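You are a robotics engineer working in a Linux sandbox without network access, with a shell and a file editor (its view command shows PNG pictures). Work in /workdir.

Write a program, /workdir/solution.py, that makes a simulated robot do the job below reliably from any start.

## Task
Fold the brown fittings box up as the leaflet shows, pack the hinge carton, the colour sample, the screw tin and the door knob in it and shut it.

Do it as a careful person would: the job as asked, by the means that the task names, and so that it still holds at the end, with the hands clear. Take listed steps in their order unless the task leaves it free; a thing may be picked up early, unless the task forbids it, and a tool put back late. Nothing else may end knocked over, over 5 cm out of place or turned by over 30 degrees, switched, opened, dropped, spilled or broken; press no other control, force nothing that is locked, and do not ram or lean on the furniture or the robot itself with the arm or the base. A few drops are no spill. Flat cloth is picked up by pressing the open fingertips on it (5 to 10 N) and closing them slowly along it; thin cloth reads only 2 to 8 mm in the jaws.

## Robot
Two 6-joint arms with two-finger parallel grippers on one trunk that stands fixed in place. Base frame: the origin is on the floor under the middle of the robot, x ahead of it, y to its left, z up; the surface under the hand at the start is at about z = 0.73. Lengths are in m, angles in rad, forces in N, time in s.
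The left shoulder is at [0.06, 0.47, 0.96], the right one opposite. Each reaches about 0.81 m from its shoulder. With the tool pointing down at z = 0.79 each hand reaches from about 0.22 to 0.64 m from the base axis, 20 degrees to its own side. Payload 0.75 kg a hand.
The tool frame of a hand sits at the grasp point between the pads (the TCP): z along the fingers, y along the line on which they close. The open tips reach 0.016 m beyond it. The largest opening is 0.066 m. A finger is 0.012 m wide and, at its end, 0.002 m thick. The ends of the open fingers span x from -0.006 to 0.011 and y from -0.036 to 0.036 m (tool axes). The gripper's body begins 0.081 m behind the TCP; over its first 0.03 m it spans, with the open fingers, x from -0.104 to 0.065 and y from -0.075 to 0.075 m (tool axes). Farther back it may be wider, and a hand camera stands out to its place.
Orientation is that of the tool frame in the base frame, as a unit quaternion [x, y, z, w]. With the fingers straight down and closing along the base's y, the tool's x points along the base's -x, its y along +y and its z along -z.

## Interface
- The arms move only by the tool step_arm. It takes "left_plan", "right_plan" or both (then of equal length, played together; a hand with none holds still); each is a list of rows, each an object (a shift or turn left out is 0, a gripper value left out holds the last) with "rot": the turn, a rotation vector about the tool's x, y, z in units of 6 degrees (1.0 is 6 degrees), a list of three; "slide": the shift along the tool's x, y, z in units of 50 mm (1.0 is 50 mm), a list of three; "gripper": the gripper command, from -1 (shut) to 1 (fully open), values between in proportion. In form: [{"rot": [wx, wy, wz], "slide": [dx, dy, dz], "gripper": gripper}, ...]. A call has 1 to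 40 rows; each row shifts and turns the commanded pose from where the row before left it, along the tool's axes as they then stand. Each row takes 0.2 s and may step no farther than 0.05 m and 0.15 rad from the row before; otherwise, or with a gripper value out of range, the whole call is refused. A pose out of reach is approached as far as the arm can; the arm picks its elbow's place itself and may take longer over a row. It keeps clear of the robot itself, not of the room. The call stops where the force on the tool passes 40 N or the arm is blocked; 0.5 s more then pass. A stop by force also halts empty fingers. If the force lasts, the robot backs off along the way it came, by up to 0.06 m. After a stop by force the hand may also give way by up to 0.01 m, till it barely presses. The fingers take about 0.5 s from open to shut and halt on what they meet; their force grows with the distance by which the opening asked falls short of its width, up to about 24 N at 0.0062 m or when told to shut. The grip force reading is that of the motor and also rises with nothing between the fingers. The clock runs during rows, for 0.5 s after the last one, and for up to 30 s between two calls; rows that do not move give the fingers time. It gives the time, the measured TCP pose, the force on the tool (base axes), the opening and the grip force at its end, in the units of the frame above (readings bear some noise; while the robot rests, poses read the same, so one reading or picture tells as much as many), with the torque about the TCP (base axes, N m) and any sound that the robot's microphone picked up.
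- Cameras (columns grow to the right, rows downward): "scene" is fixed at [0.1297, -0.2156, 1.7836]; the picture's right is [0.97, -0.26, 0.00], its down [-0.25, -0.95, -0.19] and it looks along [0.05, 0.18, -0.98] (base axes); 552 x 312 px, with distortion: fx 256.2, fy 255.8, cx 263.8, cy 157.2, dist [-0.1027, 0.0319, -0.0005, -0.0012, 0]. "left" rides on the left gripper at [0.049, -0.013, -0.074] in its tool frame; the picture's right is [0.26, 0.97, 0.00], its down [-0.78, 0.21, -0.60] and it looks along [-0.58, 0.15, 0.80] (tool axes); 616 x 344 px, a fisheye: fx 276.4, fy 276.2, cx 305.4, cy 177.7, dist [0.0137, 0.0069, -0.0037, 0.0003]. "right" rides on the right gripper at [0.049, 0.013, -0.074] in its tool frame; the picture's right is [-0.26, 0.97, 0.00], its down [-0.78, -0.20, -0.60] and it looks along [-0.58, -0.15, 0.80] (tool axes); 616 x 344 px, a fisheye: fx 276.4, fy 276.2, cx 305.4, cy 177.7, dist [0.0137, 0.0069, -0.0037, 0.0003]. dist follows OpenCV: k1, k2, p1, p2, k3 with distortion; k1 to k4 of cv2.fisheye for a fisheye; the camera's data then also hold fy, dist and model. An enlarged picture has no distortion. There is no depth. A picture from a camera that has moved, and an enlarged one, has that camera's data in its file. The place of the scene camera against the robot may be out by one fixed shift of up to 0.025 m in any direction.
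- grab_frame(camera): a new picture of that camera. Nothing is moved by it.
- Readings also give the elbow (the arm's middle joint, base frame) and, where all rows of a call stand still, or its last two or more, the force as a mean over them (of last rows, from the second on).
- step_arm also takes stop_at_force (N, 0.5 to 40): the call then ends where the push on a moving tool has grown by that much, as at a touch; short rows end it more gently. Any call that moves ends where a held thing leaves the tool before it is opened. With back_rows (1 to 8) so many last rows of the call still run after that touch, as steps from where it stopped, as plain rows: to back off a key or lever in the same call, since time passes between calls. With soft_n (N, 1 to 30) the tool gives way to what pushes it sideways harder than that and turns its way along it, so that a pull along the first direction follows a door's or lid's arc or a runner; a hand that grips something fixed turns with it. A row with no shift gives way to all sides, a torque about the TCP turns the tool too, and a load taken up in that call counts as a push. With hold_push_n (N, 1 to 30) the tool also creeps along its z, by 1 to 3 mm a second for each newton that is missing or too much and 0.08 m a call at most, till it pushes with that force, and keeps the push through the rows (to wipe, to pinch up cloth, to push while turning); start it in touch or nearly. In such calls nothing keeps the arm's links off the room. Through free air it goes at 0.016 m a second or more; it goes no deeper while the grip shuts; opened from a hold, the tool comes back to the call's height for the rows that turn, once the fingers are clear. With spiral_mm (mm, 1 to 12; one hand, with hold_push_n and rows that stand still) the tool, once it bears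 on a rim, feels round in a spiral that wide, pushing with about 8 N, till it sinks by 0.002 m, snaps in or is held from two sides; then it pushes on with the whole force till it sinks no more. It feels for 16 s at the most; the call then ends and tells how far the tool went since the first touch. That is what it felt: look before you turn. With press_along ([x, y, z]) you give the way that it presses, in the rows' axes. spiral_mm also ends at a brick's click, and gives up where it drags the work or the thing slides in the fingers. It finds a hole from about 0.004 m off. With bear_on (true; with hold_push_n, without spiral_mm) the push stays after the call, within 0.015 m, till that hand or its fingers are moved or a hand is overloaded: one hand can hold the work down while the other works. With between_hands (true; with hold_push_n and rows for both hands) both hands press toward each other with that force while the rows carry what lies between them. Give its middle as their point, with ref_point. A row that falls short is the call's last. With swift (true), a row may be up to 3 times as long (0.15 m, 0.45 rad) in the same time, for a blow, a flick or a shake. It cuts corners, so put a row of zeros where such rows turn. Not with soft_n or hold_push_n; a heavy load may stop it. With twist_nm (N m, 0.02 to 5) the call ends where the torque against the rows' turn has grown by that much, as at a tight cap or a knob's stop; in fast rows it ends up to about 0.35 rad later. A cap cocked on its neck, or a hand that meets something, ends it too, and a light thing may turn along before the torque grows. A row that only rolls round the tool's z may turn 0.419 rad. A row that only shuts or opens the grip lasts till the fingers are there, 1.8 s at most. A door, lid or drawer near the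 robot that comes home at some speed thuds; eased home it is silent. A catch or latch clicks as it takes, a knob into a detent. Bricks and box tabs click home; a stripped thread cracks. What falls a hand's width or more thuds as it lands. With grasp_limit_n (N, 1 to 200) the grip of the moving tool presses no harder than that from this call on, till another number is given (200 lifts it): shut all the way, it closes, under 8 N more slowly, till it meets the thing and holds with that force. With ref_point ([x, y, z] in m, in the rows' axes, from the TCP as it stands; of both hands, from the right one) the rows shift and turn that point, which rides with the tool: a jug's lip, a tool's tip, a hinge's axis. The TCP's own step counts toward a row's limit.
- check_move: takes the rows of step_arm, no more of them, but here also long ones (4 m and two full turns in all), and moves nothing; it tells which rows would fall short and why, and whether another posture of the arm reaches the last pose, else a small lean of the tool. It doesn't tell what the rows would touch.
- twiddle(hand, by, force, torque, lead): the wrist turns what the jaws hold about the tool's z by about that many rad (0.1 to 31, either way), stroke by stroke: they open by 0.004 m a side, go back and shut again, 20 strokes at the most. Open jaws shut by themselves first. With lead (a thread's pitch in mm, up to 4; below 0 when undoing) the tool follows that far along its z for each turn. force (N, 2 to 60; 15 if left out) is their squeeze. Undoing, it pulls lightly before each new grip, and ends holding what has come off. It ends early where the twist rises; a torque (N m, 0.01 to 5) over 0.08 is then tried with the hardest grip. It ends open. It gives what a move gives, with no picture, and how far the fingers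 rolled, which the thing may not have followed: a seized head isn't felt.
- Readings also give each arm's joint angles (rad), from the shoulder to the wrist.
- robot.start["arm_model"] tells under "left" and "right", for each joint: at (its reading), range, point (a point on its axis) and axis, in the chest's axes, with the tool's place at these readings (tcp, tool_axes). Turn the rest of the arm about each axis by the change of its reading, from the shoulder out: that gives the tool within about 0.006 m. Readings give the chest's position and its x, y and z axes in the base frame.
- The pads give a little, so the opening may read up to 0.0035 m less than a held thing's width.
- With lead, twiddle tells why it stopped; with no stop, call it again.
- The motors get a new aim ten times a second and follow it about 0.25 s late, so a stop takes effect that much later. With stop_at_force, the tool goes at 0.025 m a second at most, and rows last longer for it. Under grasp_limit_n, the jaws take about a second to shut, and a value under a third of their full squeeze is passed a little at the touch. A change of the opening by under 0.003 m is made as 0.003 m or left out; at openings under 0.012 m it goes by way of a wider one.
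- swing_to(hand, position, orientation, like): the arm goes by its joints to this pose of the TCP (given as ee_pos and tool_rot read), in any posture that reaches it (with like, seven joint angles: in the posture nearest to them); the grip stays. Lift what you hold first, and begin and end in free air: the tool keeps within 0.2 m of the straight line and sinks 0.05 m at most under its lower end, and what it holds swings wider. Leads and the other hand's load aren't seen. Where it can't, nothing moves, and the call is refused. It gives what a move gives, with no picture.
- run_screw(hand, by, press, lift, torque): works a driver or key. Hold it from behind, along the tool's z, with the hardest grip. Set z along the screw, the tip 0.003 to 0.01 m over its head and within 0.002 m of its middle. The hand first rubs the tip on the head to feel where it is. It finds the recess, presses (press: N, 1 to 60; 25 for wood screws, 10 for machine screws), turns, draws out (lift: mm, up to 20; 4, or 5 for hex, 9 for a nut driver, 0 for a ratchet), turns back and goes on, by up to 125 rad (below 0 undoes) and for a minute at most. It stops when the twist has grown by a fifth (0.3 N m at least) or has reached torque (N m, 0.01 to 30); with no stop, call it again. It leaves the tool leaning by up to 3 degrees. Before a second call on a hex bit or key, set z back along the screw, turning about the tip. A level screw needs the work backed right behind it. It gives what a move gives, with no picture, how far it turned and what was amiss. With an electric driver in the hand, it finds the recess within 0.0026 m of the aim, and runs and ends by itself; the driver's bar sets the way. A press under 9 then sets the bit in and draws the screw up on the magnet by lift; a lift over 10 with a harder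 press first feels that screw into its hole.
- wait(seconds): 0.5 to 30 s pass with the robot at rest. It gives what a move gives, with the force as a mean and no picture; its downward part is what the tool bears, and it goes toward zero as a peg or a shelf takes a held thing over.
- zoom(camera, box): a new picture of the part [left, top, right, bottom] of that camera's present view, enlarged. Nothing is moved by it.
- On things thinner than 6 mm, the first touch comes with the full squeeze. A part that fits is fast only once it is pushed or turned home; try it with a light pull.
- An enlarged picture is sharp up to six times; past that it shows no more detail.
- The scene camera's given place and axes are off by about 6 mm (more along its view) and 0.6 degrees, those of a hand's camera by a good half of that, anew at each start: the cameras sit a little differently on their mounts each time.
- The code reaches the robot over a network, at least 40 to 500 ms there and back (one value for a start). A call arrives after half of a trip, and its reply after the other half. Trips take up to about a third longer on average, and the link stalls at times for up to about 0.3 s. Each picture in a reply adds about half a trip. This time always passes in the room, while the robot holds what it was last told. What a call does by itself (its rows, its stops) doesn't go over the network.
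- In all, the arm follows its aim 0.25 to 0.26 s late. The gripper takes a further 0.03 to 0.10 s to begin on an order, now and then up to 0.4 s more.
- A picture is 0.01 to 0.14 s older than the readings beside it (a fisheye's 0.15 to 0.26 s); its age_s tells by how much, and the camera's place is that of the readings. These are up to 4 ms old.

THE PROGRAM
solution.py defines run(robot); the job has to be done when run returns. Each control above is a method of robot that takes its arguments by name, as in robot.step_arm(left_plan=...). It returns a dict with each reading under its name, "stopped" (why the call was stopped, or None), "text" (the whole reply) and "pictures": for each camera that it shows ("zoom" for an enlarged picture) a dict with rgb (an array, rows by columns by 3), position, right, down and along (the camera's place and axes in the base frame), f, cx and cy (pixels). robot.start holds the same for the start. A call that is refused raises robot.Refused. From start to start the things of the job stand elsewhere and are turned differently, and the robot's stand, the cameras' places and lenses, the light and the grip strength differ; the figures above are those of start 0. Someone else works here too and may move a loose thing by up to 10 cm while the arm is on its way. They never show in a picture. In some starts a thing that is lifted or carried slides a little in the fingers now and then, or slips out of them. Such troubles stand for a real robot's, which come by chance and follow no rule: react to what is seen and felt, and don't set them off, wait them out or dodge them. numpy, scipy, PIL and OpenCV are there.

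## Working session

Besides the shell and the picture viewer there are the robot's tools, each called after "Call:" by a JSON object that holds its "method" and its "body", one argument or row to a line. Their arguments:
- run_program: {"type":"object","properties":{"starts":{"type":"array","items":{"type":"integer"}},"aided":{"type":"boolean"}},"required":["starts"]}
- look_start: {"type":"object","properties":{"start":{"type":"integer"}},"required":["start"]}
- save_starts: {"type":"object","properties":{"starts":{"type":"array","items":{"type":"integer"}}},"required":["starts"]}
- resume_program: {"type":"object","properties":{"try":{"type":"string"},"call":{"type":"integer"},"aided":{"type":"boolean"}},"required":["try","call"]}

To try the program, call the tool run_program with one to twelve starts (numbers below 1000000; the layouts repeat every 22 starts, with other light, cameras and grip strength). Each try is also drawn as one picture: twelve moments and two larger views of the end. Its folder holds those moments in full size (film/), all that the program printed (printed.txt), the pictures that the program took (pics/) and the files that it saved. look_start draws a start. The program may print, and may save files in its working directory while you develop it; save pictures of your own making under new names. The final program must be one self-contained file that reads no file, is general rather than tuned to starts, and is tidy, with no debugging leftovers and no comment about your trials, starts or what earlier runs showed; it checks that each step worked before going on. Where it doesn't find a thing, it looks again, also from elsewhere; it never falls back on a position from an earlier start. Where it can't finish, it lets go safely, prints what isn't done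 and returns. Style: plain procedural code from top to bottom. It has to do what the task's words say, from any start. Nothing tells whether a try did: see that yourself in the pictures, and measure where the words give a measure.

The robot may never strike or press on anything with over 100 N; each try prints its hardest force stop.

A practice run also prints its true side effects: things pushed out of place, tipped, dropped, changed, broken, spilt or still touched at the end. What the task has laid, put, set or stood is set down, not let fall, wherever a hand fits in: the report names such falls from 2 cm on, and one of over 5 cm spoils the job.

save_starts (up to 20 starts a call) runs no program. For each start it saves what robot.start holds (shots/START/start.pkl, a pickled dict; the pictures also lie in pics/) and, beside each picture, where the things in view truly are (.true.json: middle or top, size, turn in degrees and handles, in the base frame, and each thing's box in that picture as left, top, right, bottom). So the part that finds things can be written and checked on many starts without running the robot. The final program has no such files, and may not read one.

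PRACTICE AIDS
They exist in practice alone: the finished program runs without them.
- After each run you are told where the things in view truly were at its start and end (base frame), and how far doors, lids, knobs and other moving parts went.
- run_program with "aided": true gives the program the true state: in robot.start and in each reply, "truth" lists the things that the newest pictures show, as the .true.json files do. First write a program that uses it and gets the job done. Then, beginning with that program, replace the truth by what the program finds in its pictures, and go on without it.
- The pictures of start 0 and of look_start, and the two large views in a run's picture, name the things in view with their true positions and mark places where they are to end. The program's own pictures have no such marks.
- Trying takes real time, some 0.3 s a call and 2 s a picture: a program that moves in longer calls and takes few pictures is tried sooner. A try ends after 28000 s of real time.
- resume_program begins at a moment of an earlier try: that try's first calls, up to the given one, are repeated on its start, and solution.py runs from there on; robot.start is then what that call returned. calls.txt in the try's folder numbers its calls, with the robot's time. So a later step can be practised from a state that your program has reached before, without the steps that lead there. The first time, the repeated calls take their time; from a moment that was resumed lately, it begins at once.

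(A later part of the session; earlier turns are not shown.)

Call:
{"method": "resume_program", "body": {
  "try": "071_start33",
  "call": 283,
  "aided": true
}}

```text
start 33: the program ran to its end; ended at 621 s after 35 calls; force stops 0; side effects: none; picture: runs/075_start33/film.png
truly, at the start (base frame, m): brown fittings box middle [0.319, -0.029, 0.731], turned 179.0 degrees; hinge carton middle [0.384, -0.436, 0.741], turned -152.0 degrees; brown fittings box inside top [0.319, -0.031, 0.733], turned 179.0 degrees; colour sample middle [0.27, -0.468, 0.739], turned 53.0 degrees; screw tin middle [0.638, 0.087, 0.74], turned -122.0 degrees; door knob middle [0.301, 0.352, 0.741], turned -16.0 degrees; brown fittings box left lid wing middle [0.423, -0.253, 0.731], turned to 0.0 degrees (shut 90.0, open 0.0); brown fittings box lid middle [0.316, -0.249, 0.731], turned to 0.0 degrees (shut 90.0, open 0.0); brown fittings box front wall middle [0.32, 0.083, 0.731], turned to -0.0 degrees (shut 90.0, open 0.0); brown fittings box wall top middle [0.32, 0.112, 0.731], turned to -0.0 degrees (shut 90.0, open 0.0); brown fittings box lid flap middle [0.315, -0.351, 0.731], turned to 0.0 degrees (shut 90.0, open 0.0); brown fittings box left front ear middle [0.437, 0.082, 0.731], turned to -0.0 degrees (shut 90.0, open 0.0); brown fittings box inner wall middle [0.321, 0.14, 0.731], turned to -0.0 degrees (shut 90.0, open 0.0); brown fittings box left back ear middle [0.434, -0.142, 0.731], turned to 0.0 degrees (shut 90.0, open 0.0); brown fittings box back wall middle [0.317, -0.142, 0.731], turned to -0.0 degrees (shut 90.0, open 0.0); brown fittings box left side middle [0.436, -0.031, 0.731], turned to 0.0 degrees (shut 90.0, open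 0.0)
truly, at the end (base frame, m): brown fittings box middle [0.4, 0.041, 0.732], turned -176.0 degrees; hinge carton middle [0.384, -0.436, 0.741], turned -152.0 degrees; brown fittings box inside top [0.4, 0.04, 0.733], turned -176.0 degrees; colour sample middle [0.27, -0.468, 0.739], turned 53.0 degrees; screw tin middle [0.638, 0.087, 0.74], turned -122.0 degrees; door knob middle [0.261, 0.349, 0.741], turned -27.0 degrees; brown fittings box lid middle [0.416, -0.177, 0.731], turned to 0.0 degrees (shut 90.0, open 0.0); brown fittings box lid flap middle [0.424, -0.28, 0.732], turned to 0.0 degrees (shut 90.0, open 0.0); brown fittings box right lid wing middle [0.31, -0.189, 0.732], turned to 0.3 degrees (shut 90.0, open 0.0); brown fittings box wall top middle [0.393, 0.125, 0.783], turned to 89.7 degrees (shut 90.0, open 0.0); brown fittings box front wall middle [0.393, 0.128, 0.757], turned to 89.4 degrees (shut 90.0, open 0.0); brown fittings box left lid wing middle [0.523, -0.173, 0.732], turned to 0.1 degrees (shut 90.0, open 0.0); brown fittings box back wall middle [0.408, -0.071, 0.732], turned to -0.0 degrees (shut 90.0, open 0.0); brown fittings box inner wall middle [0.393, 0.121, 0.757], turned to 89.5 degrees (shut 90.0, open 0.0); brown fittings box right back ear middle [0.343, -0.047, 0.757], turned to 89.4 degrees (shut 90.0, open 0.0); brown fittings box left back ear middle [0.469, -0.037, 0.757], turned to 89.0 degrees (shut 90.0, open 0.0)
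truly, parts that move: brown fittings box left lid wing turns from 90 (shut) to 0 (open) degrees: 0 at the start, 0 to 0.1 on the way, 0.1 at the end; brown fittings box lid turns from 90 (shut) to 0 (open) degrees: 0 at the start, 0 to 0.1 on the way, 0 at the end; brown fittings box front wall turns from 90 (shut) to 0 (open) degrees: -0 at the start, -0 to 90.5 on the way, 89.4 at the end; brown fittings box wall top turns from 90 (shut) to 0 (open) degrees: -0 at the start, -0 to 97.5 on the way, 89.7 at the end; brown fittings box lid flap turns from 90 (shut) to 0 (open) degrees: 0 at the start, 0 to 0 on the way, 0 at the end; brown fittings box left front ear turns from 90 (shut) to 0 (open) degrees: -0 at the start, -0 to 90.1 on the way, 89.6 at the end; brown fittings box inner wall turns from 90 (shut) to 0 (open) degrees: -0 at the start, -0 to 110.5 on the way, 89.5 at the end; brown fittings box left back ear turns from 90 (shut) to 0 (open) degrees: 0 at the start, 0 to 89 on the way, 89 at the end
```

```bash
cd /workdir; cat $(ls -d runs/*|tail -1)/log.txt | cut -c1-150
```

```text
>> roll_front_over call 283 t563
#287 t568 look box 391 41 94.2 err -7.6 -0.4 0.2 
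#304 t602 look box 392 43 94.4 err -8.1 1.7 0.4 fw=82(89.6) wt=72(78.8) iw=108(100.2)
>> press_tabs_home call 304 t602
#308 t606 look box 392 41 94.3 err -7.7 0.5 0.3 wt=72(78.8) iw=108(100.2)
   !! 312 ['heard: click, click']
#317 t619 look box 392 41 94.4 err -8.2 0.4 0.4 
['stopped', 'text', 'time_s', 'chest position', 'chest axes', 'truth', 'pictures']
END t621 calls 318 cpu 2
```

```bash
cd /workdir && ls && wc -l src/*.py && cat mk.sh && cat lg.sh
```

```text
dev
lg.sh
m.py
mk.sh
pics
runs
shots
solution.py
src
start0
tools.py
view
  180 src/1_base.py
  328 src/2_arm.py
  359 src/3_sight.py
  224 src/4_survey.py
  236 src/5_handle.py
  334 src/6_fold.py
  168 src/7_job.py
 1829 total
#!/bin/bash
# usage: mk.sh trial.py [state.pkl]   builds a development solution.py
cd /workdir; python3 - "$@" <<'P'
import sys,base64,glob
s=''.join(open(f).read() for f in sorted(glob.glob('src/[0-9]*.py')))
if 'def run(robot)' in s: s+='\nfinal_run=run\n'
s+=open('dev/debug.py').read()
if len(sys.argv)>2: s+='STATE=%r\n'%base64.b64encode(open(sys.argv[2],'rb').read())
open('solution.py','w').write(s+open(sys.argv[1]).read())
P
#!/bin/bash
# usage: lg.sh [number of runs] [grep -v pattern]   one line per step
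cd /workdir; date +%H:%M; for d in $(ls -d runs/*|tail -${1:-1}); do echo "## $d"; grep -v -E "${2:-zzzz}" $d/log.txt | python3 -c "
import sys,re
out=[];box=''
for l in sys.stdin:
    l=l.strip()
    m=re.match(r'#(\d+) t\d+ \w+ box (\S+ \S+ \S+) (err (\S+) (\S+) (\S+))? ?(.*)',l)
    if m:
        e=[float(x) for x in m.groups()[3:6]] if m[3] else [0,0,0]
        if 'ref' not in globals(): ref=e
        bad=' BOXERR%s'%e if max(abs(e[0]-ref[0]),abs(e[1]-ref[1]))>3.5 or abs(e[2]-ref[2])>1.5 else ''
        l=('| '+m[7] if m[7] else '')+bad
        if out and re.match('>> (drag|carry)',out[-1]): l+=' @'+m[2]
    l=re.sub(r'spot (\w+ \w+) (\w)\w+ \[.*?\] err \[ *(\S+) +(\S+)\] (\S+)',r'(\2 \3 \4 \5)',l).replace('.)',')').replace('. ',' ').replace('peek held','held').replace(' call ',' ')
    if l.startswith(('>>','END','Trace','File')) or not out: out.append(l)
    elif l: out[-1]+=' '+l
print('\n'.join(x[:${3:-330}] for x in out))"; done
```

```bash
cd /workdir && cat src/1_base.py src/2_arm.py
```

```text
"""Folds the fittings box, packs the four things into it and shuts it.

Lengths are in millimetres, angles in degrees and forces in newtons; joint angles alone are in radians.
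The box's own frame has its origin under the middle of the base panel, u pointing away from the robot,
v toward the front wall and z up. A step that cannot be finished raises RuntimeError.
"""
import contextlib
import itertools
import re
from collections import namedtuple

import cv2
import numpy as np
from scipy.optimize import least_squares
from scipy.spatial.transform import Rotation

HANDS = ("left", "right")
TABLE = 730.0
U, V, UP = np.eye(3)

ROBOT = {}   # the link to the robot and its latest reading
ARM = {}     # for each hand: its calibration and what it was last told
CAMERA = {}  # for each camera: its calibration and how card and table look to it
BOX = {}     # where the box lies, and the angle of each crease
PLACES = {}  # where each of the things to pack was last seen


# ---------------------------------------------------------------- geometry

def sin(angle):
    return np.sin(np.radians(angle))


def cos(angle):
    return np.cos(np.radians(angle))


def length(vector):
    return np.linalg.norm(vector, axis=-1)


def unit(vector):
    vector = np.asarray(vector, float)
    return vector / (length(vector)[..., None] + 1e-12)


def dot(a, b):
    return (a * b).sum(-1)


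def wrapped(angle, period=360):
    return (angle + period / 2) % period - period / 2


def steps(first, last, count):
    """Even steps that lead from first to last."""
    return np.linspace(first, last, count + 1)[1:]


def rotation(vector):
    return cv2.Rodrigues(np.radians(np.asarray(vector, float)))[0]


def rotation_vector(matrix):
    return np.degrees(Rotation.from_matrix(matrix).as_rotvec())


def turn(axis, angle):
    return rotation(unit(axis) * angle)


def frame(z, x):
    """Axes with the given z, and with x as near to the given one as that allows."""
    z = unit(z)
    x = unit(x - dot(x, z) * z)
    return np.column_stack([x, np.cross(z, x), z])


def level(heading):
    return np.array([cos(heading), sin(heading), 0.0])


def heading_of(vector):
    return np.degrees(np.arctan2(vector[1], vector[0]))


# ---------------------------------------------------------------- the box

CARD = 2.6
SIDES = {1: "far", -1: "near"}
ENDS = {1: "front", -1: "back"}
Panel = namedtuple("Panel", "parent crease outward outline")


def blank_panels():
    """The panels of the flat blank, each after the one that it hangs on."""
    def mirrored(half):
        return np.array(half + [(-u, v) for u, v in half[::-1]])

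    panels = {
        "base": Panel(None, None, None, mirrored([(91.5, -86.6), (91.5, 86.6)])),
        "front wall": Panel("base", 86.6 * V, V, mirrored([(92.7, 86.6), (92.7, 137.6)])),
        "wall top": Panel("front wall", 137.6 * V, V, mirrored([(89, 137.6), (89, 144.4)])),
        "inner wall": Panel("wall top", 144.4 * V, V, mirrored(
            [(89, 144.4), (86, 193.5), (66, 193.5), (65, 196.5), (35, 196.5), (34, 193.5)])),
        "back wall": Panel("base", -86.6 * V, -V, mirrored([(91.5, -137.6), (91.5, -86.6)])),
        "lid": Panel("back wall", -137.6 * V, -V, mirrored([(87, -300.6), (87, -137.6)])),
        "flap": Panel("lid", -300.6 * V, -V, mirrored([(70.5, -342), (82, -300.6)])),
    }
    side = np.array([(91.5, -83.3), (142.5, -83.3), (142.5, 83.3), (91.5, 83.3)])
    ears = {1: np.array([(94.5, 83.3), (140.5, 83.3), (140.5, 125), (130.5, 143.5), (94.5, 143.5)]),
            -1: np.array([(94.5, 83.3), (140.5, 83.3), (140.5, 122), (130.5, 140.5), (94.5, 140.5)])}
    wing = np.array([(87, -143.5), (100, -148), (112, -161), (122, -176), (129.5, -190), (129.5, -276), (87, -293)])
    for s, where in SIDES.items():
        panels[f"{where} side"] = Panel("base", 91.5 * s * U, s * U, side * (s, 1))
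        panels[f"{where} wing"] = Panel("lid", 87 * s * U, s * U, wing * (s, 1))
        for e, end in ENDS.items():
            panels[f"{where} {end} ear"] = Panel(f"{where} side", 83.3 * e * V, e * V, ears[e] * (s, e))
    return panels


PANELS = blank_panels()
NAMES = list(PANELS)


def carried_by(name):
    """The panel and all that hang on it."""
    return [name] + [n for child in NAMES if PANELS[child].parent == name for n in carried_by(child)]


def panel_frames(angles):
    """For each panel, the rotation and shift that take it from the flat blank to its folded place."""
    frames = {"base": (np.eye(3), np.zeros(3))}
    for name in NAMES[1:]:
        panel = PANELS[name]
        R, shift = frames[panel.parent]
        fold, pivot = turn(np.cross(panel.outward, UP), angles[name]), panel.crease + UP * CARD / 2
        frames[name] = R @ fold, shift + R @ (pivot - fold @ pivot)
    return frames


def spot(name, u, v, angles=None, depth=CARD / 2):
    """Where a point of the flat blank has got to, in the box's frame. Depth 0 is the card's outer face."""
    R, shift = panel_frames({**BOX["angles"], **(angles or {})})[name]
    return R @ (u, v, depth) + shift


def angle_of(*creases):
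    return sum(BOX["angles"][crease] for crease in creases)


def assume(angles):
    BOX["angles"] = {**BOX["angles"], **angles}


def is_tray():
    """Whether the front wall has been rolled over and stands, which holds the sides and ears square."""
    return angle_of("front wall") > 72 and angle_of("inner wall") > 80


def box_axes(box=BOX):
    v = level(box["heading"])
    return np.column_stack([np.cross(v, UP) * np.sign(v[1]), v, UP])


def from_box(points, box=BOX):
    return box["centre"] + np.asarray(points, float) @ box_axes(box).T


def to_box(points, box=BOX):
    return (points - box["centre"]) @ box_axes(box)


def outlines(box):
    """The outline of each panel in the base frame."""
    frames = panel_frames(box["angles"])
    return [from_box(np.insert(PANELS[name].outline, 2, CARD / 2, axis=1) @ R.T + shift, box)
            for name, (R, shift) in frames.items()]


# ---------------------------------------------------------------- the arms

UPPER_ARM, FOREARM, WRIST_TO_TCP = 305.94, 300.0, 200.0
ELBOW_BEND = 0.19611
REACH = 580.0
JOINT_RANGE = np.array([[-3.05, 3.05], [-1.815, 1.22], [0.25, 3.1], [-3.05, 3.05], [-1.83, 2.19], [-3.05, 3.05]])
JOINT_STIFFNESS = np.array([85, 230, 220, 40, 120, 20]) * 1000.0
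TIP = np.array([0.0, 0.0, 16.0])
HAND_CORNERS = np.array([(x, y * sign, z) for sign in (1, -1) for x, y, z in (
    (-30, 75, -81), (30, 75, -81), (68, 33, -70), (-120, 24, -85), (-120, 24, -145))])
STAND = np.array([185.0, 0.0, 830.0])  # the upper front edge of the robot's stand
OPEN = 66.0
NO_FORCE = np.zeros(3)

# A pose of the TCP in the base frame, the opening (None keeps it) and the force with which the fingertips press.
Pose = namedtuple("Pose", "p R width force", defaults=(None, NO_FORCE))


def side_of(hand):
    return 1 if hand == "left" else -1


def shoulder(hand):
    return np.array([60.0, 470.0 * side_of(hand), 960.0])


def about_y(angle):
    c, s = np.cos(angle), np.sin(angle)
    return np.array([[c, 0, s], [0, 1, 0], [-s, 0, c]])


def about_z(angle):
    c, s = np.cos(angle), np.sin(angle)
    return np.array([[c, -s, 0], [s, c, 0], [0, 0, 1]])


def links(hand, q):
    """The axes of the six joints, a point on each, and the pose of the TCP."""
    sign, start = -side_of(hand), shoulder(hand)
    waist = about_z(sign * q[0])
    elbow = start + waist @ about_y(q[1] + ELBOW_BEND)[:, 2] * UPPER_ARM
    forearm = waist @ about_y(q[1] + q[2])
    wrist = elbow + forearm[:, 2] * FOREARM
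    rolled = forearm @ about_z(sign * q[3])
    R = rolled @ about_y(q[4]) @ about_z(sign * q[5])
    axes = np.array([sign * UP, waist[:, 1], waist[:, 1], sign * forearm[:, 2], rolled[:, 1], sign * R[:, 2]])
    return axes, np.array([start, start, elbow, wrist, wrist, wrist]), Pose(wrist + R[:, 2] * WRIST_TO_TCP, R)


def forward(hand, q):
    return links(hand, q)[2]


def to_wrist(hand, pose):
    return pose.p - pose.R[:, 2] * WRIST_TO_TCP - shoulder(hand)


def inverse(hand, pose, near=None):
    """Joint angles for a pose: those nearest to the given ones, or else those with the wrist bent downward."""
    sign, wrist = -side_of(hand), to_wrist(hand, pose)
    bend = np.arccos(np.clip((wrist @ wrist - UPPER_ARM ** 2 - FOREARM ** 2) / (2 * UPPER_ARM * FOREARM), -1, 1))
    lift = np.arctan2(length(wrist[:2]), wrist[2]) - ELBOW_BEND
    lift -= np.arctan2(FOREARM * np.sin(bend), UPPER_ARM + FOREARM * np.cos(bend))
    arm = [sign * np.arctan2(wrist[1], wrist[0]), lift, bend + ELBOW_BEND]
    M = (about_z(sign * arm[0]) @ about_y(arm[1] + arm[2])).T @ pose.R
    both = [np.array(arm + [sign * np.arctan2(f * M[1, 2], f * M[0, 2]), f * np.arccos(np.clip(M[2, 2], -1, 1)),
                            sign * np.arctan2(f * M[2, 1], -f * M[2, 0])]) for f in (1, -1)]
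    if near is None:
        return both[0]
    return min((near + wrapped(q - near, 2 * np.pi) for q in both), key=lambda q: np.abs(q - near).sum())


def call(control, **arguments):
    """Works a control of the robot, and notes its readings and the clicks that it heard."""
    reply = getattr(ROBOT["link"], control)(**arguments)
    ROBOT["clicks"] += reply["text"].count("click")
    if "left_ee_pos" in reply:
        ROBOT["reading"] = reply
    return reply


def reading(hand, what):
    return ROBOT["reading"][f"{hand}_{what}"]


def joints(hand):
    return np.array(reading(hand, "joint angles"))[[0, 1, 3, 4, 5, 6]]


def opening(hand):
    return reading(hand, "grip_width") * 1000


def actual(hand):
    """Where the hand truly is."""
    return forward(hand, joints(hand) + ARM[hand]["offsets"])


def aim(hand):
    """Where the hand was last sent."""
    return ARM[hand]["aim"]


def restart_from_here(hand, width):
    """Takes the hand's present place as its command, as the robot does after a stop."""
    arm = ARM[hand]
    arm.update(command=forward(hand, joints(hand)), aim=actual(hand)._replace(width=width),
               q=joints(hand) + arm["offsets"], trim=np.zeros(6), trend=np.zeros(6))


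def motor_command(hand, pose):
    """The pose to ask for so that the soft joints, with their offsets, sag and friction, give the wanted one."""
    arm = ARM[hand]
    q = inverse(hand, pose, arm["q"])
    if np.any(q < JOINT_RANGE[:, 0]) or np.any(q > JOINT_RANGE[:, 1]):
        raise RuntimeError(f"the {hand} arm cannot reach where it has to go")
    change = q - arm["q"]
    arm["trim"] = arm["trim"] * np.exp(-np.abs(change) / 0.1)
    arm["trend"] = np.clip(arm["trend"] + change / 0.002, -1, 1)
    if length(pose.force) > 11 and np.abs(change).max() < 1e-4:
        arm["trend"] = np.zeros(6)
    arm.update(q=q, aim=pose)
    axes, points, _ = links(hand, q)
    elbow, wrist, palm = length((np.array([points[2], points[3], pose.p - 95 * pose.R[:, 2]]) - points[0])[:, :2])
    load = (0.7 * elbow + 0.6 * wrist + 0.45 * palm) * 0.0098
    friction = np.array([2.5, 3 + 1.75 * load, 6.5, 3.0, 3.3, 2.8]) / 1000
    sag = max(0, load - 4.5) * np.array([0, -3.9, 1.8, 0, -1.7, 0]) / 1000
    strain = np.cross(axes, pose.p + pose.R @ TIP - points) @ pose.force / JOINT_STIFFNESS
    return forward(hand, q - arm["offsets"] + arm["trend"] * friction + sag + strain + arm["trim"])


def row_to(hand, pose):
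    """The row of step_arm that brings the hand to the pose."""
    last, wanted = ARM[hand]["command"], motor_command(hand, pose)
    slide, spin = last.R.T @ (wanted.p - last.p), rotation_vector(last.R.T @ wanted.R)
    share = 1 / max(1, length(slide) / 49, length(spin) / 8.5)
    ARM[hand]["command"] = Pose(last.p + last.R @ slide * share, last.R @ rotation(spin * share))
    return {"slide": (slide * share / 50).tolist(), "rot": (spin * share / 6).tolist(),
            "gripper": float(np.clip(2 * pose.width / OPEN - 1, -1, 1))}


def in_rows(first, way, pace, turning, closing):
    """Cuts a way into poses a row apart."""
    poses = []
    for goal in way:
        goal = goal if goal.width is not None else goal._replace(width=first.width)
        spin = rotation_vector(first.R.T @ goal.R)
        count = max(1, length(goal.p - first.p) / pace, length(spin) / turning,
                    abs(goal.width - first.width) / closing, length(goal.force - first.force) / 6)
        for t in steps(0, 1, int(np.ceil(count - 1e-6))):
            poses.append(Pose(first.p + t * (goal.p - first.p), first.R @ rotation(t * spin),
                              first.width + t * (goal.width - first.width),
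                              first.force + t * (goal.force - first.force)))
        first = goal
    for i in range(len(poses) - 2, -1, -1):
        if abs(poses[i].width - poses[i + 1].width) < 3.2:  # the gripper ignores smaller changes
            poses[i] = poses[i]._replace(width=poses[i + 1].width)
    return poses


def move(ways, pace=35, turning=8, closing=30, still=0, **options):
    """Takes each hand through its poses, by at most so many millimetres and degrees a row."""
    rows = {hand: in_rows(aim(hand), way, pace, turning, closing) for hand, way in ways.items()}
    count, done = max(map(len, rows.values())) + still, 0
    while done < count:
        before = {hand: dict(ARM[hand]) for hand in HANDS}
        try:
            plans = {f"{hand}_plan": [row_to(hand, poses[min(i, len(poses) - 1)])
                                      for i in range(done, min(count, done + 40))] for hand, poses in rows.items()}
            reply = call("step_arm", **plans, **options)
        except (RuntimeError, ROBOT["link"].Refused) as refusal:
            ARM.update(before)
            raise RuntimeError(refusal) from None
        if not reply["stopped"]:
            done += 40
            continue
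        for hand in HANDS:
            rows.setdefault(hand, [aim(hand)])
            restart_from_here(hand, aim(hand).width)
        row = re.search(r"row (\d+)", reply["stopped"])
        if "left the tool" not in reply["stopped"] or not row:
            raise RuntimeError(f"a move was stopped: {reply['stopped']}")
        done += int(row.group(1)) - 1


def settle(hand):
    """Works off the error with which a free hand has come to rest."""
    arm = ARM[hand]
    for _ in range(3):
        error = actual(hand).p - aim(hand).p
        if length(error[:2]) < 1.3 and abs(error[2]) < 2.6:
            return
        lag = arm["q"] - arm["offsets"] - joints(hand)
        behind = lag * arm["trend"] >= 0
        arm["trim"] = arm["trim"] + lag * behind
        arm["trend"] = np.where(~behind & (np.abs(lag) > 0.002), np.sign(lag), arm["trend"])
        move({hand: [aim(hand)]})


def wait(seconds):
    call("wait", seconds=seconds)


def grip(hand, width, closing=10, still=2, **options):
    """Opens or shuts the jaws where they are and tells how wide they stand."""
    move({hand: [aim(hand)._replace(width=width)]}, closing=closing, still=still, **options)
    return opening(hand)


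# ---------------------------------------------------------------- poses and ways

def end_of(hand):
    """1 for the hand at the front of the box, -1 for the hand at its lid."""
    return side_of(hand) * int(np.sign(sin(BOX["heading"])))


def hand_at(end):
    return next(hand for hand in HANDS if end_of(hand) == end)


def other(hand):
    return HANDS[hand == "left"]


def pointing(z, x):
    """The orientation with these tool axes, given in the box's frame."""
    return frame(box_axes() @ z, box_axes() @ x)


def spun(R, axis, angle):
    """The orientation turned about an axis of the box's frame."""
    return turn(box_axes() @ axis, angle * np.linalg.det(box_axes())) @ R


def upright(hand, pitch, roll=0):
    """Jaws that close along u. The wrist leans to the hand's own end by pitch and away from the robot by roll."""
    end = end_of(hand)
    return spun(pointing(-UP * cos(pitch) - end * V * sin(pitch), end * V), V, roll)


def across(tilt, pitch=0):
    """Jaws that close along v. The wrist leans to the front by tilt and toward the robot by pitch."""
    return spun(pointing(U * sin(pitch) - UP * cos(pitch), -U), U, -tilt)


def natural(hand, point):
    """Straight down over a point, with the wrist untwisted."""
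    return frame(-UP, shoulder(hand) - point)


def at(point, R, part=TIP, width=None, force=NO_FORCE):
    """The pose that has a part of the tool at a point. Point and force are in the box's frame."""
    return Pose(from_box(point) - R @ part, R, width, box_axes() @ force)


def fingertip(R, toward, width):
    """The tip of the finger that lies in the given direction of the box's frame."""
    return TIP + (0, np.sign(R[:, 1] @ box_axes() @ toward) * width / 2, 0)


def lowest_corner(R):
    """From the middle of a fingertip to the corner that touches a level surface first."""
    return np.array([-6 * np.sign(R[2, 0]), 0, 0])


def whereabouts(hand, part=TIP):
    """Where a part of the tool truly is, in the box's frame."""
    return to_box(actual(hand).p + actual(hand).R @ part)


def above(pose, rise):
    return Pose(pose.p + rise * UP, pose.R, pose.width)


def backed(pose, distance):
    return Pose(pose.p - distance * pose.R[:, 2], pose.R, pose.width)


def pressing(pose, force):
    return pose._replace(force=box_axes() @ force)


def within_reach(hand, pose):
    """The pose, leaned about the fingertips as far as the arm needs to reach it."""
    tip, R = pose.p + pose.R @ TIP, pose.R
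    for _ in range(3):
        wrist = to_wrist(hand, Pose(tip - R @ TIP, R))
        R = turn(np.cross(wrist, UP), np.degrees(max(0, length(wrist) - REACH) / 216)) @ R
    return pose._replace(p=tip - R @ TIP, R=R)


def clearance(pose):
    """The height of the hand's lowest part above the table."""
    return (np.vstack([HAND_CORNERS, TIP]) @ pose.R[2]).min() + pose.p[2] - TABLE


def raised(hand, pose, height):
    """The pose with all of the hand at least so high above the table."""
    return within_reach(hand, above(pose, max(0, height - clearance(pose))))


def route(hand, goal, height=110):
    """The way up to a free height, across with the wrist going straight and turning evenly, and on to the goal."""
    first, last = raised(hand, aim(hand), height), raised(hand, goal, height)
    q0, q1 = inverse(hand, first, ARM[hand]["q"]), inverse(hand, last)
    count = int(max(length((q1 - q0)[3:]) / 0.13, length(last.p - first.p) / 30)) + 1
    way = [first]
    for t in steps(0, 1, count):
        q = q0 + t * (q1 - q0)
        wrist = (1 - t) * to_wrist(hand, first) + t * to_wrist(hand, last)
        for _ in range(3):
            wrist = wrist * min(1, REACH / length(wrist))
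            q[:3] = inverse(hand, Pose(shoulder(hand) + wrist + WRIST_TO_TCP * UP, np.eye(3)))[:3]
            pose = forward(hand, q)
            wrist = wrist + UP * 0.8 * ((1 - t) * clearance(first) + t * clearance(last) - clearance(pose))
        way.append(pose._replace(width=goal.width))
    return way[:-1] + [last, goal]


def awkwardness(hand, pose):
    """Grows from 0 as a pose nears the end of the arm's reach, a joint's stop or the robot's own stand."""
    q = inverse(hand, pose)
    body = HAND_CORNERS @ pose.R.T + pose.p
    stand = np.maximum(body[:, 0] - STAND[0], body[:, 2] - STAND[2] - 25).min()
    return (max(0, length(to_wrist(hand, pose)) - REACH) / 5 + max(0, -stand) / 10
            + 10 * (max(0, abs(q[5]) - 2.7) + max(0, q[1] - 1.1) + max(0, 0.45 - q[4]) + max(0, q[4] - 2.0)))
```

```bash
cd /workdir && cat src/3_sight.py
```

```text
# ---------------------------------------------------------------- pictures

def project(picture, points):
    """The pixels at which points of the base frame appear."""
    x, y, z = np.moveaxis((points - picture["position"]) @ picture["axes"], -1, 0)
    k = picture["dist"]
    if picture["model"] == "fisheye":
        radius = np.hypot(x, y) + 1e-9
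        t = np.arctan2(radius, z)
        scale = t * (1 + k[0] * t ** 2 + k[1] * t ** 4 + k[2] * t ** 6 + k[3] * t ** 8) / radius
        scale = np.where(t < 1.15, scale, 1e3)
    else:
        squared = (x * x + y * y) / (z * z)
        scale = (1 + k[0] * squared + k[1] * squared ** 2 + k[4] * squared ** 3) / z
    return np.stack([picture["cx"] + picture["f"] * x * scale, picture["cy"] + picture["fy"] * y * scale], -1)


def sampled(image, pixels, outside=0.0):
    pixels = np.clip(pixels, -100, 2000).astype(np.float32)
    return cv2.remap(image, pixels[..., 0], pixels[..., 1], cv2.INTER_LINEAR, borderValue=(outside,) * 3)


def given_camera(data):
    """Place and axes of a camera as the robot gives them."""
    left, _, right = np.linalg.svd(np.column_stack([data["right"], data["down"], data["along"]]))
    return Pose(np.array(data["position"]) * 1000, left @ right)


def hand_camera(hand, q, offsets, mount):
    tool = forward(hand, q + offsets)
    return Pose(tool.p + tool.R @ mount.p, tool.R @ mount.R)


def arm_spheres(hand, q, width, fingers_only=False):
    """Centres and radii of spheres that cover an arm."""
    _, (start, _, elbow, wrist, _, _), tool = links(hand, q)
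    parts = [(0, sign * (width / 2 + y), z, radius) for sign in (1, -1) for y, z, radius in (
        (2, 10, 7), (5, -2, 12), (9, -18, 18), (15, -40, 27), (28, -62, 30))]
    spheres = []
    if not fingers_only:
        spheres += [(*centre, 65) for centre in (start - 70 * UP, *np.linspace(start, elbow, 6))]
        spheres += [(*centre, 45) for centre in np.linspace(elbow, wrist, 9)]
        parts += [(0, 0, -160, 50), (0, -40, -95, 50), (0, 40, -95, 50), (-85, 0, -115, 45), (50, 0, -85, 42)]
    return np.array(spheres + [(*(tool.p + tool.R @ part[:3]), part[3]) for part in parts])


def behind_robot(picture, points):
    """Which of the points the arms or their stand hide from the camera."""
    eye = picture["position"]
    ray, centres = unit(points - eye), picture["spheres"][:, :3] - eye
    along = ray @ centres.T
    arms = np.any((dot(centres, centres) - along ** 2 < picture["spheres"][:, 3] ** 2) & (along > 0), axis=-1)
    return arms | (eye[0] < STAND[0]) & (np.cross(STAND - eye, ray)[..., 1] > 0)


def as_picture(camera, data):
    """A picture with its calibrated camera, and with how brown and how light each pixel is."""
    colour = cv2.GaussianBlur(data["rgb"].astype(np.float32), (0, 0), 0.8)
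    red, green, blue = cv2.split(colour)
    spheres = [arm_spheres(hand, joints(hand) + ARM[hand]["offsets"], opening(hand), hand == camera) for hand in HANDS]
    picture = {"camera": camera, "colour": colour, "spheres": np.vstack(spheres),
               "brown": (red - green) / (red + green + 8) + 0.4 * (green - blue) / (green + blue + 8),
               "light": np.log(colour.mean(2) + 8), "model": data.get("model"), "dist": data.get("dist", np.zeros(5)),
               "f": data["f"], "fy": data.get("fy", data["f"]), "cx": data["cx"], "cy": data["cy"]}
    picture["dark"] = (picture["light"] < np.percentile(picture["light"], 80) - 0.7).astype(np.float32)
    if camera == "scene":
        given, error = given_camera(data), CAMERA[camera]["error"]
        picture.update(position=given.p + error[:3], axes=rotation(error[3:]) @ given.R)
    else:
        place = hand_camera(camera, joints(camera), ARM[camera]["offsets"], CAMERA[camera]["mount"])
        picture.update(position=place.p, axes=place.R, joints=joints(camera))
    return picture


def take(camera):
    return as_picture(camera, call("grab_frame", camera=camera)["pictures"][camera])


def zoom_on(points, margin):
    """The part of the scene camera's view that holds the points, enlarged."""
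    scene = as_picture("scene", ROBOT["link"].start["pictures"]["scene"])
    pixels = project(scene, np.vstack([points + margin * level(heading) for heading in range(0, 360, 45)]))
    size = np.array(scene["light"].shape[::-1])
    extent = size * min(1, max(np.ptp(pixels, axis=0) / size))
    corner = np.clip((pixels.min(0) + pixels.max(0) - extent) / 2, 0, size - extent)
    reply = call("zoom", camera="scene", box=[*corner.tolist(), *(corner + extent).tolist()])
    return as_picture("scene", reply["pictures"]["zoom"])


def plane_grid(middle, radius, cell):
    """Level points round a middle: columns run along x and rows along y."""
    span = np.arange(-int(radius / cell), int(radius / cell) + 1) * cell
    return middle + np.stack([*np.meshgrid(span, span), np.zeros((len(span), len(span)))], -1)


def shadow_mask(picture, polygons, middle, radius, cell):
    """What the polygons cover of the plane grid, as the camera sees them."""
    eye, half = picture["position"], int(radius / cell)
    mask = np.zeros((2 * half + 1, 2 * half + 1), np.uint8)
    for polygon in polygons:
        cast = eye + (polygon - eye) * ((middle[2] - eye[2]) / (polygon[:, 2:] - eye[2]))
        cv2.fillPoly(mask, [np.round(((cast - middle)[:, :2] / cell + half) * 16).astype(np.int32)], 1, shift=4)
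    return mask


def grown(mask, cells):
    return cv2.dilate(mask, cv2.getStructuringElement(cv2.MORPH_ELLIPSE, (2 * int(cells) + 1,) * 2))


def mean_under(image, mask):
    """The mean of the image under the mask, for every place of the mask's middle."""
    return cv2.filter2D(image, -1, mask.astype(np.float32) / mask.sum(), borderType=cv2.BORDER_CONSTANT)


# ---------------------------------------------------------------- following the box

def flat_map():
    """The number of the panel, from 1, at each millimetre of the flat blank."""
    labels = np.zeros((720, 320), np.uint8)
    for number, panel in enumerate(PANELS.values(), 1):
        cv2.fillPoly(labels, [np.round((panel.outline + (160, 360)) * 16).astype(np.int32)], number, shift=4)
    return labels


FLAT_MAP = flat_map()


def panel_at(flat):
    cell = np.round(np.clip(flat[..., :2] + (160, 360), 0, (319, 719))).astype(int)
    return FLAT_MAP[cell[..., 1], cell[..., 0]].astype(int) - 1


def rim_samples():
    """Points along each panel's rim on both faces, with the way outward, the face and the panel's number."""
    samples = []
    for number, panel in enumerate(PANELS.values()):
        corners = np.insert(panel.outline, 2, CARD / 2, axis=1)
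        following = np.roll(corners, -1, axis=0)
        sense = np.sign(np.cross(corners, following)[:, 2].sum())
        for a, b in zip(corners, following):
            count = int(length(b - a) / 6) if length(b - a) > 12 else 0
            for i, face in itertools.product(range(count), (1, -1)):
                samples.append((*(a + (b - a) * (i + 0.5) / count + face * UP * CARD / 2),
                                *np.cross(unit(b - a), UP) * sense, face, number))
    samples = np.array(samples)
    return samples[:, :3], samples[:, 3:6], samples[:, 6], samples[:, 7].astype(int)


RIM_POINT, RIM_OUTWARD, RIM_FACE, RIM_PANEL = rim_samples()
RIM_CUT = panel_at(RIM_POINT + 3.5 * RIM_OUTWARD) < 0


def first_hits(rotations, shifts, eye, points):
    """For rays from the eye through points: the first panel met, and how far along, as a share of the way."""
    start = np.einsum("kji,kj->ki", rotations, eye - shifts)
    ray = (points - eye) @ rotations
    share = (CARD / 2 - start[:, 2:]) / np.where(np.abs(ray[..., 2]) < 1e-6, 1e-6, ray[..., 2])
    met = panel_at(start[:, None] + share[..., None] * ray) == np.arange(len(NAMES))[:, None]
    share = np.where(met & (share > 0), share, np.inf)
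    return share.argmin(0), share.min(0)


def visible_edges(picture, box, names):
    """The rim samples of these panels that should show as edges in the picture."""
    frames = panel_frames(box["angles"])
    rotations, shifts = (np.array(part) for part in zip(*frames.values()))
    eye = to_box(picture["position"], box)
    chosen = np.isin(RIM_PANEL, [NAMES.index(name) for name in names])
    panel = RIM_PANEL[chosen]
    point = np.einsum("nij,nj->ni", rotations[panel], RIM_POINT[chosen]) + shifts[panel]
    outward = np.einsum("nij,nj->ni", rotations[panel], RIM_OUTWARD[chosen])
    face = rotations[panel][:, :, 2] * RIM_FACE[chosen, None]
    ray, tangent = unit(point - eye), np.cross(outward, face)
    contour = (dot(face, ray) < 0) != (dot(outward, ray) < 0)
    ridge = (dot(face, ray) < 0) & (dot(outward, ray) < -0.3) & RIM_CUT[chosen]
    away = unit(np.cross(tangent, ray))
    away *= np.sign(dot(away, outward + face))[:, None]
    behind, depth = first_hits(rotations, shifts, eye, point + 2.5 * away)
    gap = np.abs(dot(point - shifts[behind], rotations[behind][:, :, 2]) - CARD / 2)
    free = contour & np.isinf(depth)
    shown = free | contour & (depth > 1) & (gap > 4) | ridge & (depth > 1)
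    shown &= (1 - first_hits(rotations, shifts, eye, point)[1]) * length(point - eye) < 3
    pixel, aside, along = (project(picture, from_box(point + step, box)) for step in (0, away, tangent))
    normal = unit(along - pixel)[:, ::-1] * (1, -1)
    scale = dot(aside - pixel, normal)
    shown &= np.all((pixel > 3) & (pixel < np.array(picture["light"].shape[::-1]) - 4), axis=1)
    shown &= ~behind_robot(picture, from_box(point, box))
    edges = {"panel": panel, "point": point, "away": away, "pixel": pixel, "free": free, "scale": np.abs(scale),
             "normal": normal * np.sign(scale)[:, None], "weight": np.minimum(1, length(along - pixel))}
    return {key: value[shown] for key, value in edges.items()}


def edge_strength(picture, edges, reach):
    """How much the picture looks like each edge, at half pixels up to the reach to both sides of it.

    Against the room an edge is where the card's colour ends, against other card where the light changes.
    Also tells where there is no card, and where dark parts of the robot may be in the way.
    """
    offsets = np.arange(-reach - 2, reach + 2.1, 0.5)
    pixels = edges["pixel"][:, None] + offsets[:, None] * edges["normal"][:, None]
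    colours = CAMERA[picture["camera"]]
    card = (sampled(picture["brown"], pixels) - colours["table"]) / (colours["card"] - colours["table"])
    light = sampled(picture["light"], pixels)
    dark = ((sampled(picture["dark"], pixels, 1) > 0.3) & (card < 0.6)).astype(np.uint8)
    hidden = cv2.dilate(dark, np.ones((1, 13), np.uint8))[:, 4:-4] > 0
    card = np.clip(card, -0.3, 1.5)
    inside, outside = card[:, :-8], card[:, 8:]
    shading = np.abs(light[:, :-8] - light[:, 8:]) / 0.35 * (np.minimum(inside, outside) > 0.5)
    strength = np.where(edges["free"][:, None], (inside - outside) * (outside < 0.7), shading)
    return strength * ~hidden, (inside < 0.4) & ~hidden, hidden


def agreement(pictures, box, names):
    """The evidence for the panels' edges being where the model has them, and how much there was to see."""
    evidence = seen = 0.0
    for picture in pictures:
        edges = visible_edges(picture, box, names)
        if len(edges["point"]):
            strength, bare, hidden = edge_strength(picture, edges, 1)
            weight = edges["weight"] * ~hidden.any(1) * np.where(edges["free"], 1, 0.6)
            evidence += weight @ (np.clip(strength.max(1), 0, 1) - 0.3 - 0.4 * bare.all(1))
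            seen += weight.sum()
    return evidence, seen


def edge_equations(picture, box, names, creases, reach):
    """The pixels by which edges lie off the model, and how these follow the box, its creases and the camera."""
    edges = visible_edges(picture, box, names)
    if not len(edges["point"]):
        return np.zeros((0, 9 + len(creases))), np.zeros(0), np.zeros(0)
    strength = edge_strength(picture, edges, reach)[0]
    rows, best = np.arange(len(strength)), np.clip(strength.argmax(1), 1, strength.shape[1] - 2)
    before, peak, after = (strength[rows, best + i] for i in (-1, 0, 1))
    fine = np.clip((before - after) / np.minimum(before - 2 * peak + after, -1e-6) / 2, -1, 1)
    found = (peak > 0.35) & (peak >= np.maximum(before, after)) & (np.minimum(before, after) > 0)
    if reach > 4:
        found &= edges["free"]
    point, away, frames = edges["point"], edges["away"], panel_frames(box["angles"])
    outward = away @ box_axes(box).T
    columns = [outward[:, 0], outward[:, 1], np.cross(from_box(point, box) - box["centre"], outward)[:, 2] / 57.3]
    for name in creases:
        R, shift = frames[name]
        pivot, axis = R @ (PANELS[name].crease + UP * CARD / 2) + shift, R @ np.cross(PANELS[name].outward, UP)
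        carried = np.isin(edges["panel"], [NAMES.index(other_name) for other_name in carried_by(name)])
        columns.append(carried * dot(np.cross(axis, point - pivot), away) / 57.3)
    columns += [*-outward.T, *np.cross(outward, from_box(point, box) - picture["position"]).T / 57.3]
    spread = np.hypot(0.5 + reach / 8, 0.5 * edges["scale"])
    slopes = np.column_stack(columns) * (edges["scale"] / spread)[:, None]
    weight = edges["weight"] * np.where(edges["free"], 1, 0.3) / 3
    return slopes[found], (((best + fine) / 2 - reach) / spread)[found], weight[found]


def fit_model(pictures, box, names, creases, reaches, box_play, camera_play):
    """Shifts the box, its creases and the cameras, each within its play, till the edges match the pictures.

    Returns the inverse of the covariance of these changes.
    """
    shared = 3 + len(creases)
    play = np.array([*box_play, *creases.values(), *np.repeat(camera_play, 3).tolist() * len(pictures)], float)
    total = np.zeros(len(play))
    for reach in reaches:
        parts = [edge_equations(picture, box, names, creases, reach) for picture in pictures]
        slopes = np.vstack([np.hstack([part[0][:, :shared], np.kron(np.eye(len(parts))[i], part[0][:, shared:])])
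                            for i, part in enumerate(parts)])
        misses, weight = (np.concatenate([part[i] for part in parts]) for i in (1, 2))
        change = np.zeros(len(play))
        for _ in range(5):
            trust = weight / (1 + (misses - slopes @ change) ** 2)
            information = slopes.T @ (slopes * trust[:, None]) + np.diag(play ** -2)
            change = np.linalg.solve(information, slopes.T @ (trust * misses) - total / play ** 2)
        total += change
        box.update(centre=box["centre"] + (*change[:2], 0), heading=box["heading"] + change[2])
        box["angles"] = {**box["angles"], **{name: box["angles"][name] + c for name, c in zip(creases, change[3:])}}
        for picture, shift in zip(pictures, change[shared:].reshape(-1, 6)):
            picture.update(position=picture["position"] + shift[:3], axes=rotation(shift[3:]) @ picture["axes"])
    return information


def search_box(picture, box, radius, turns):
    """The box laid where its outline best covers what is brown, within a radius and at one of the turns."""
    cell, size = 4, 380
    grid = plane_grid(box["centre"], radius + size, cell)
    pixels = project(picture, grid)
    brown = sampled(picture["brown"], pixels)
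    clear = (sampled(picture["dark"], pixels, 1) < 0.3) & ~behind_robot(picture, grid)
    if clear.sum() < 500:
        return dict(box)
    card = np.clip((brown - np.percentile(brown[clear], 25)) / 0.05 - 1.8, -1, 1).astype(np.float32) * clear
    near = length(grid - box["centre"]) <= radius
    best, found = -np.inf, None
    for heading in box["heading"] + np.array(turns):
        mask = shadow_mask(picture, outlines({**box, "heading": heading}), box["centre"], size, cell)
        ring = grown(mask, 25 / cell) - mask
        score = np.where(near, mean_under(card, mask) - mean_under(card, ring), -np.inf)
        if score.max() > best:
            best, found = score.max(), {**box, "heading": heading, "centre": grid.reshape(-1, 3)[score.argmax()]}
    return found


def learn_colours(picture, box):
    """Notes how brown the flat blank and the table round it are to this camera."""
    grid = plane_grid(box["centre"], 380, 4)
    pixels = project(picture, grid)
    brown = sampled(picture["brown"], pixels)
    clear = (sampled(picture["dark"], pixels, 1) < 0.3) & ~behind_robot(picture, grid)
    mask = shadow_mask(picture, outlines(box), box["centre"], 380, 4)
    card, table = brown[clear & (mask > 0)], brown[clear & (grown(mask, 10) > mask)]
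    if min(len(card), len(table)) < 100 or np.median(card) - np.median(table) < 0.06:
        raise RuntimeError("the flat box is not to be seen")
    CAMERA[picture["camera"]].update(card=np.median(card), table=np.median(table))


def matches(pictures, box, names):
    evidence, seen = agreement(pictures, box, names)
    return seen > 15 and evidence > 0.2 * seen


def scan_creases(pictures, box, ranges, names):
    """Sets a group of creases to the angles, within their ranges, that the pictures bear out best."""
    spacing = 2 if len(ranges) == 1 else 4
    options = [{**box["angles"], **dict(zip(ranges, angles))}
               for angles in itertools.product(*(np.arange(low, high + 1, spacing) for low, high in ranges.values()))]
    box["angles"] = max(options, key=lambda angles: agreement(pictures, {**box, "angles": angles}, names)[0])


def fitted(pictures, box, names):
    box = dict(box)
    fit_model(pictures, box, names, {}, (14, 8, 5, 3), (10, 10, 3), (0.3, 0.05))
    return box


def find_again(pictures, ranges, names):
    """The box as it is found when it has moved, whatever the angles of its creases are within their ranges."""
    boxes = []
    for share in np.linspace(0, 1, 7 if ranges else 1):
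        angles = {name: low + share * (high - low) for name, (low, high) in ranges.items()}
        box = search_box(pictures[0], {**BOX, "angles": {**BOX["angles"], **angles}}, 130, range(-44, 45, 4))
        boxes.append(fitted([dict(picture) for picture in pictures], box, names))
    return fitted(pictures, max(boxes, key=lambda box: agreement(pictures, box, names)[0]), names)


def look(*groups, hands=HANDS):
    """Brings BOX up to date. Each group gives creases that have been worked, with the range that each may be in."""
    pictures = [zoom_on(np.vstack(outlines(BOX)), 25)] + [take(hand) for hand in hands if not aim(hand).force.any()]
    unsure = [{name for crease in group for name in carried_by(crease)} for group in groups]
    sure = [name for name in NAMES if not any(name in names for names in unsure)]
    box = fitted(pictures, BOX, sure)
    if not matches(pictures, box, sure):
        pictures[0] = zoom_on(np.vstack(outlines(BOX)), 130)
        box = find_again(pictures, groups[0] if groups else {}, sure)
    for i, group in enumerate(groups):
        scan_creases(pictures, box, group, unsure[i].difference(*unsure[i + 1:]))
    loose = carried_by("back wall") if is_tray() else NAMES[1:]
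    bent = {name: 3 for name in loose if abs(box["angles"][name]) > 3}
    fit_model(pictures, box, NAMES, bent, (3, 2, 2), (2, 2, 1), (0.7, 0.15))
    if not matches(pictures, box, NAMES):
        raise RuntimeError("the box is not to be seen")
    BOX.update(box)
```

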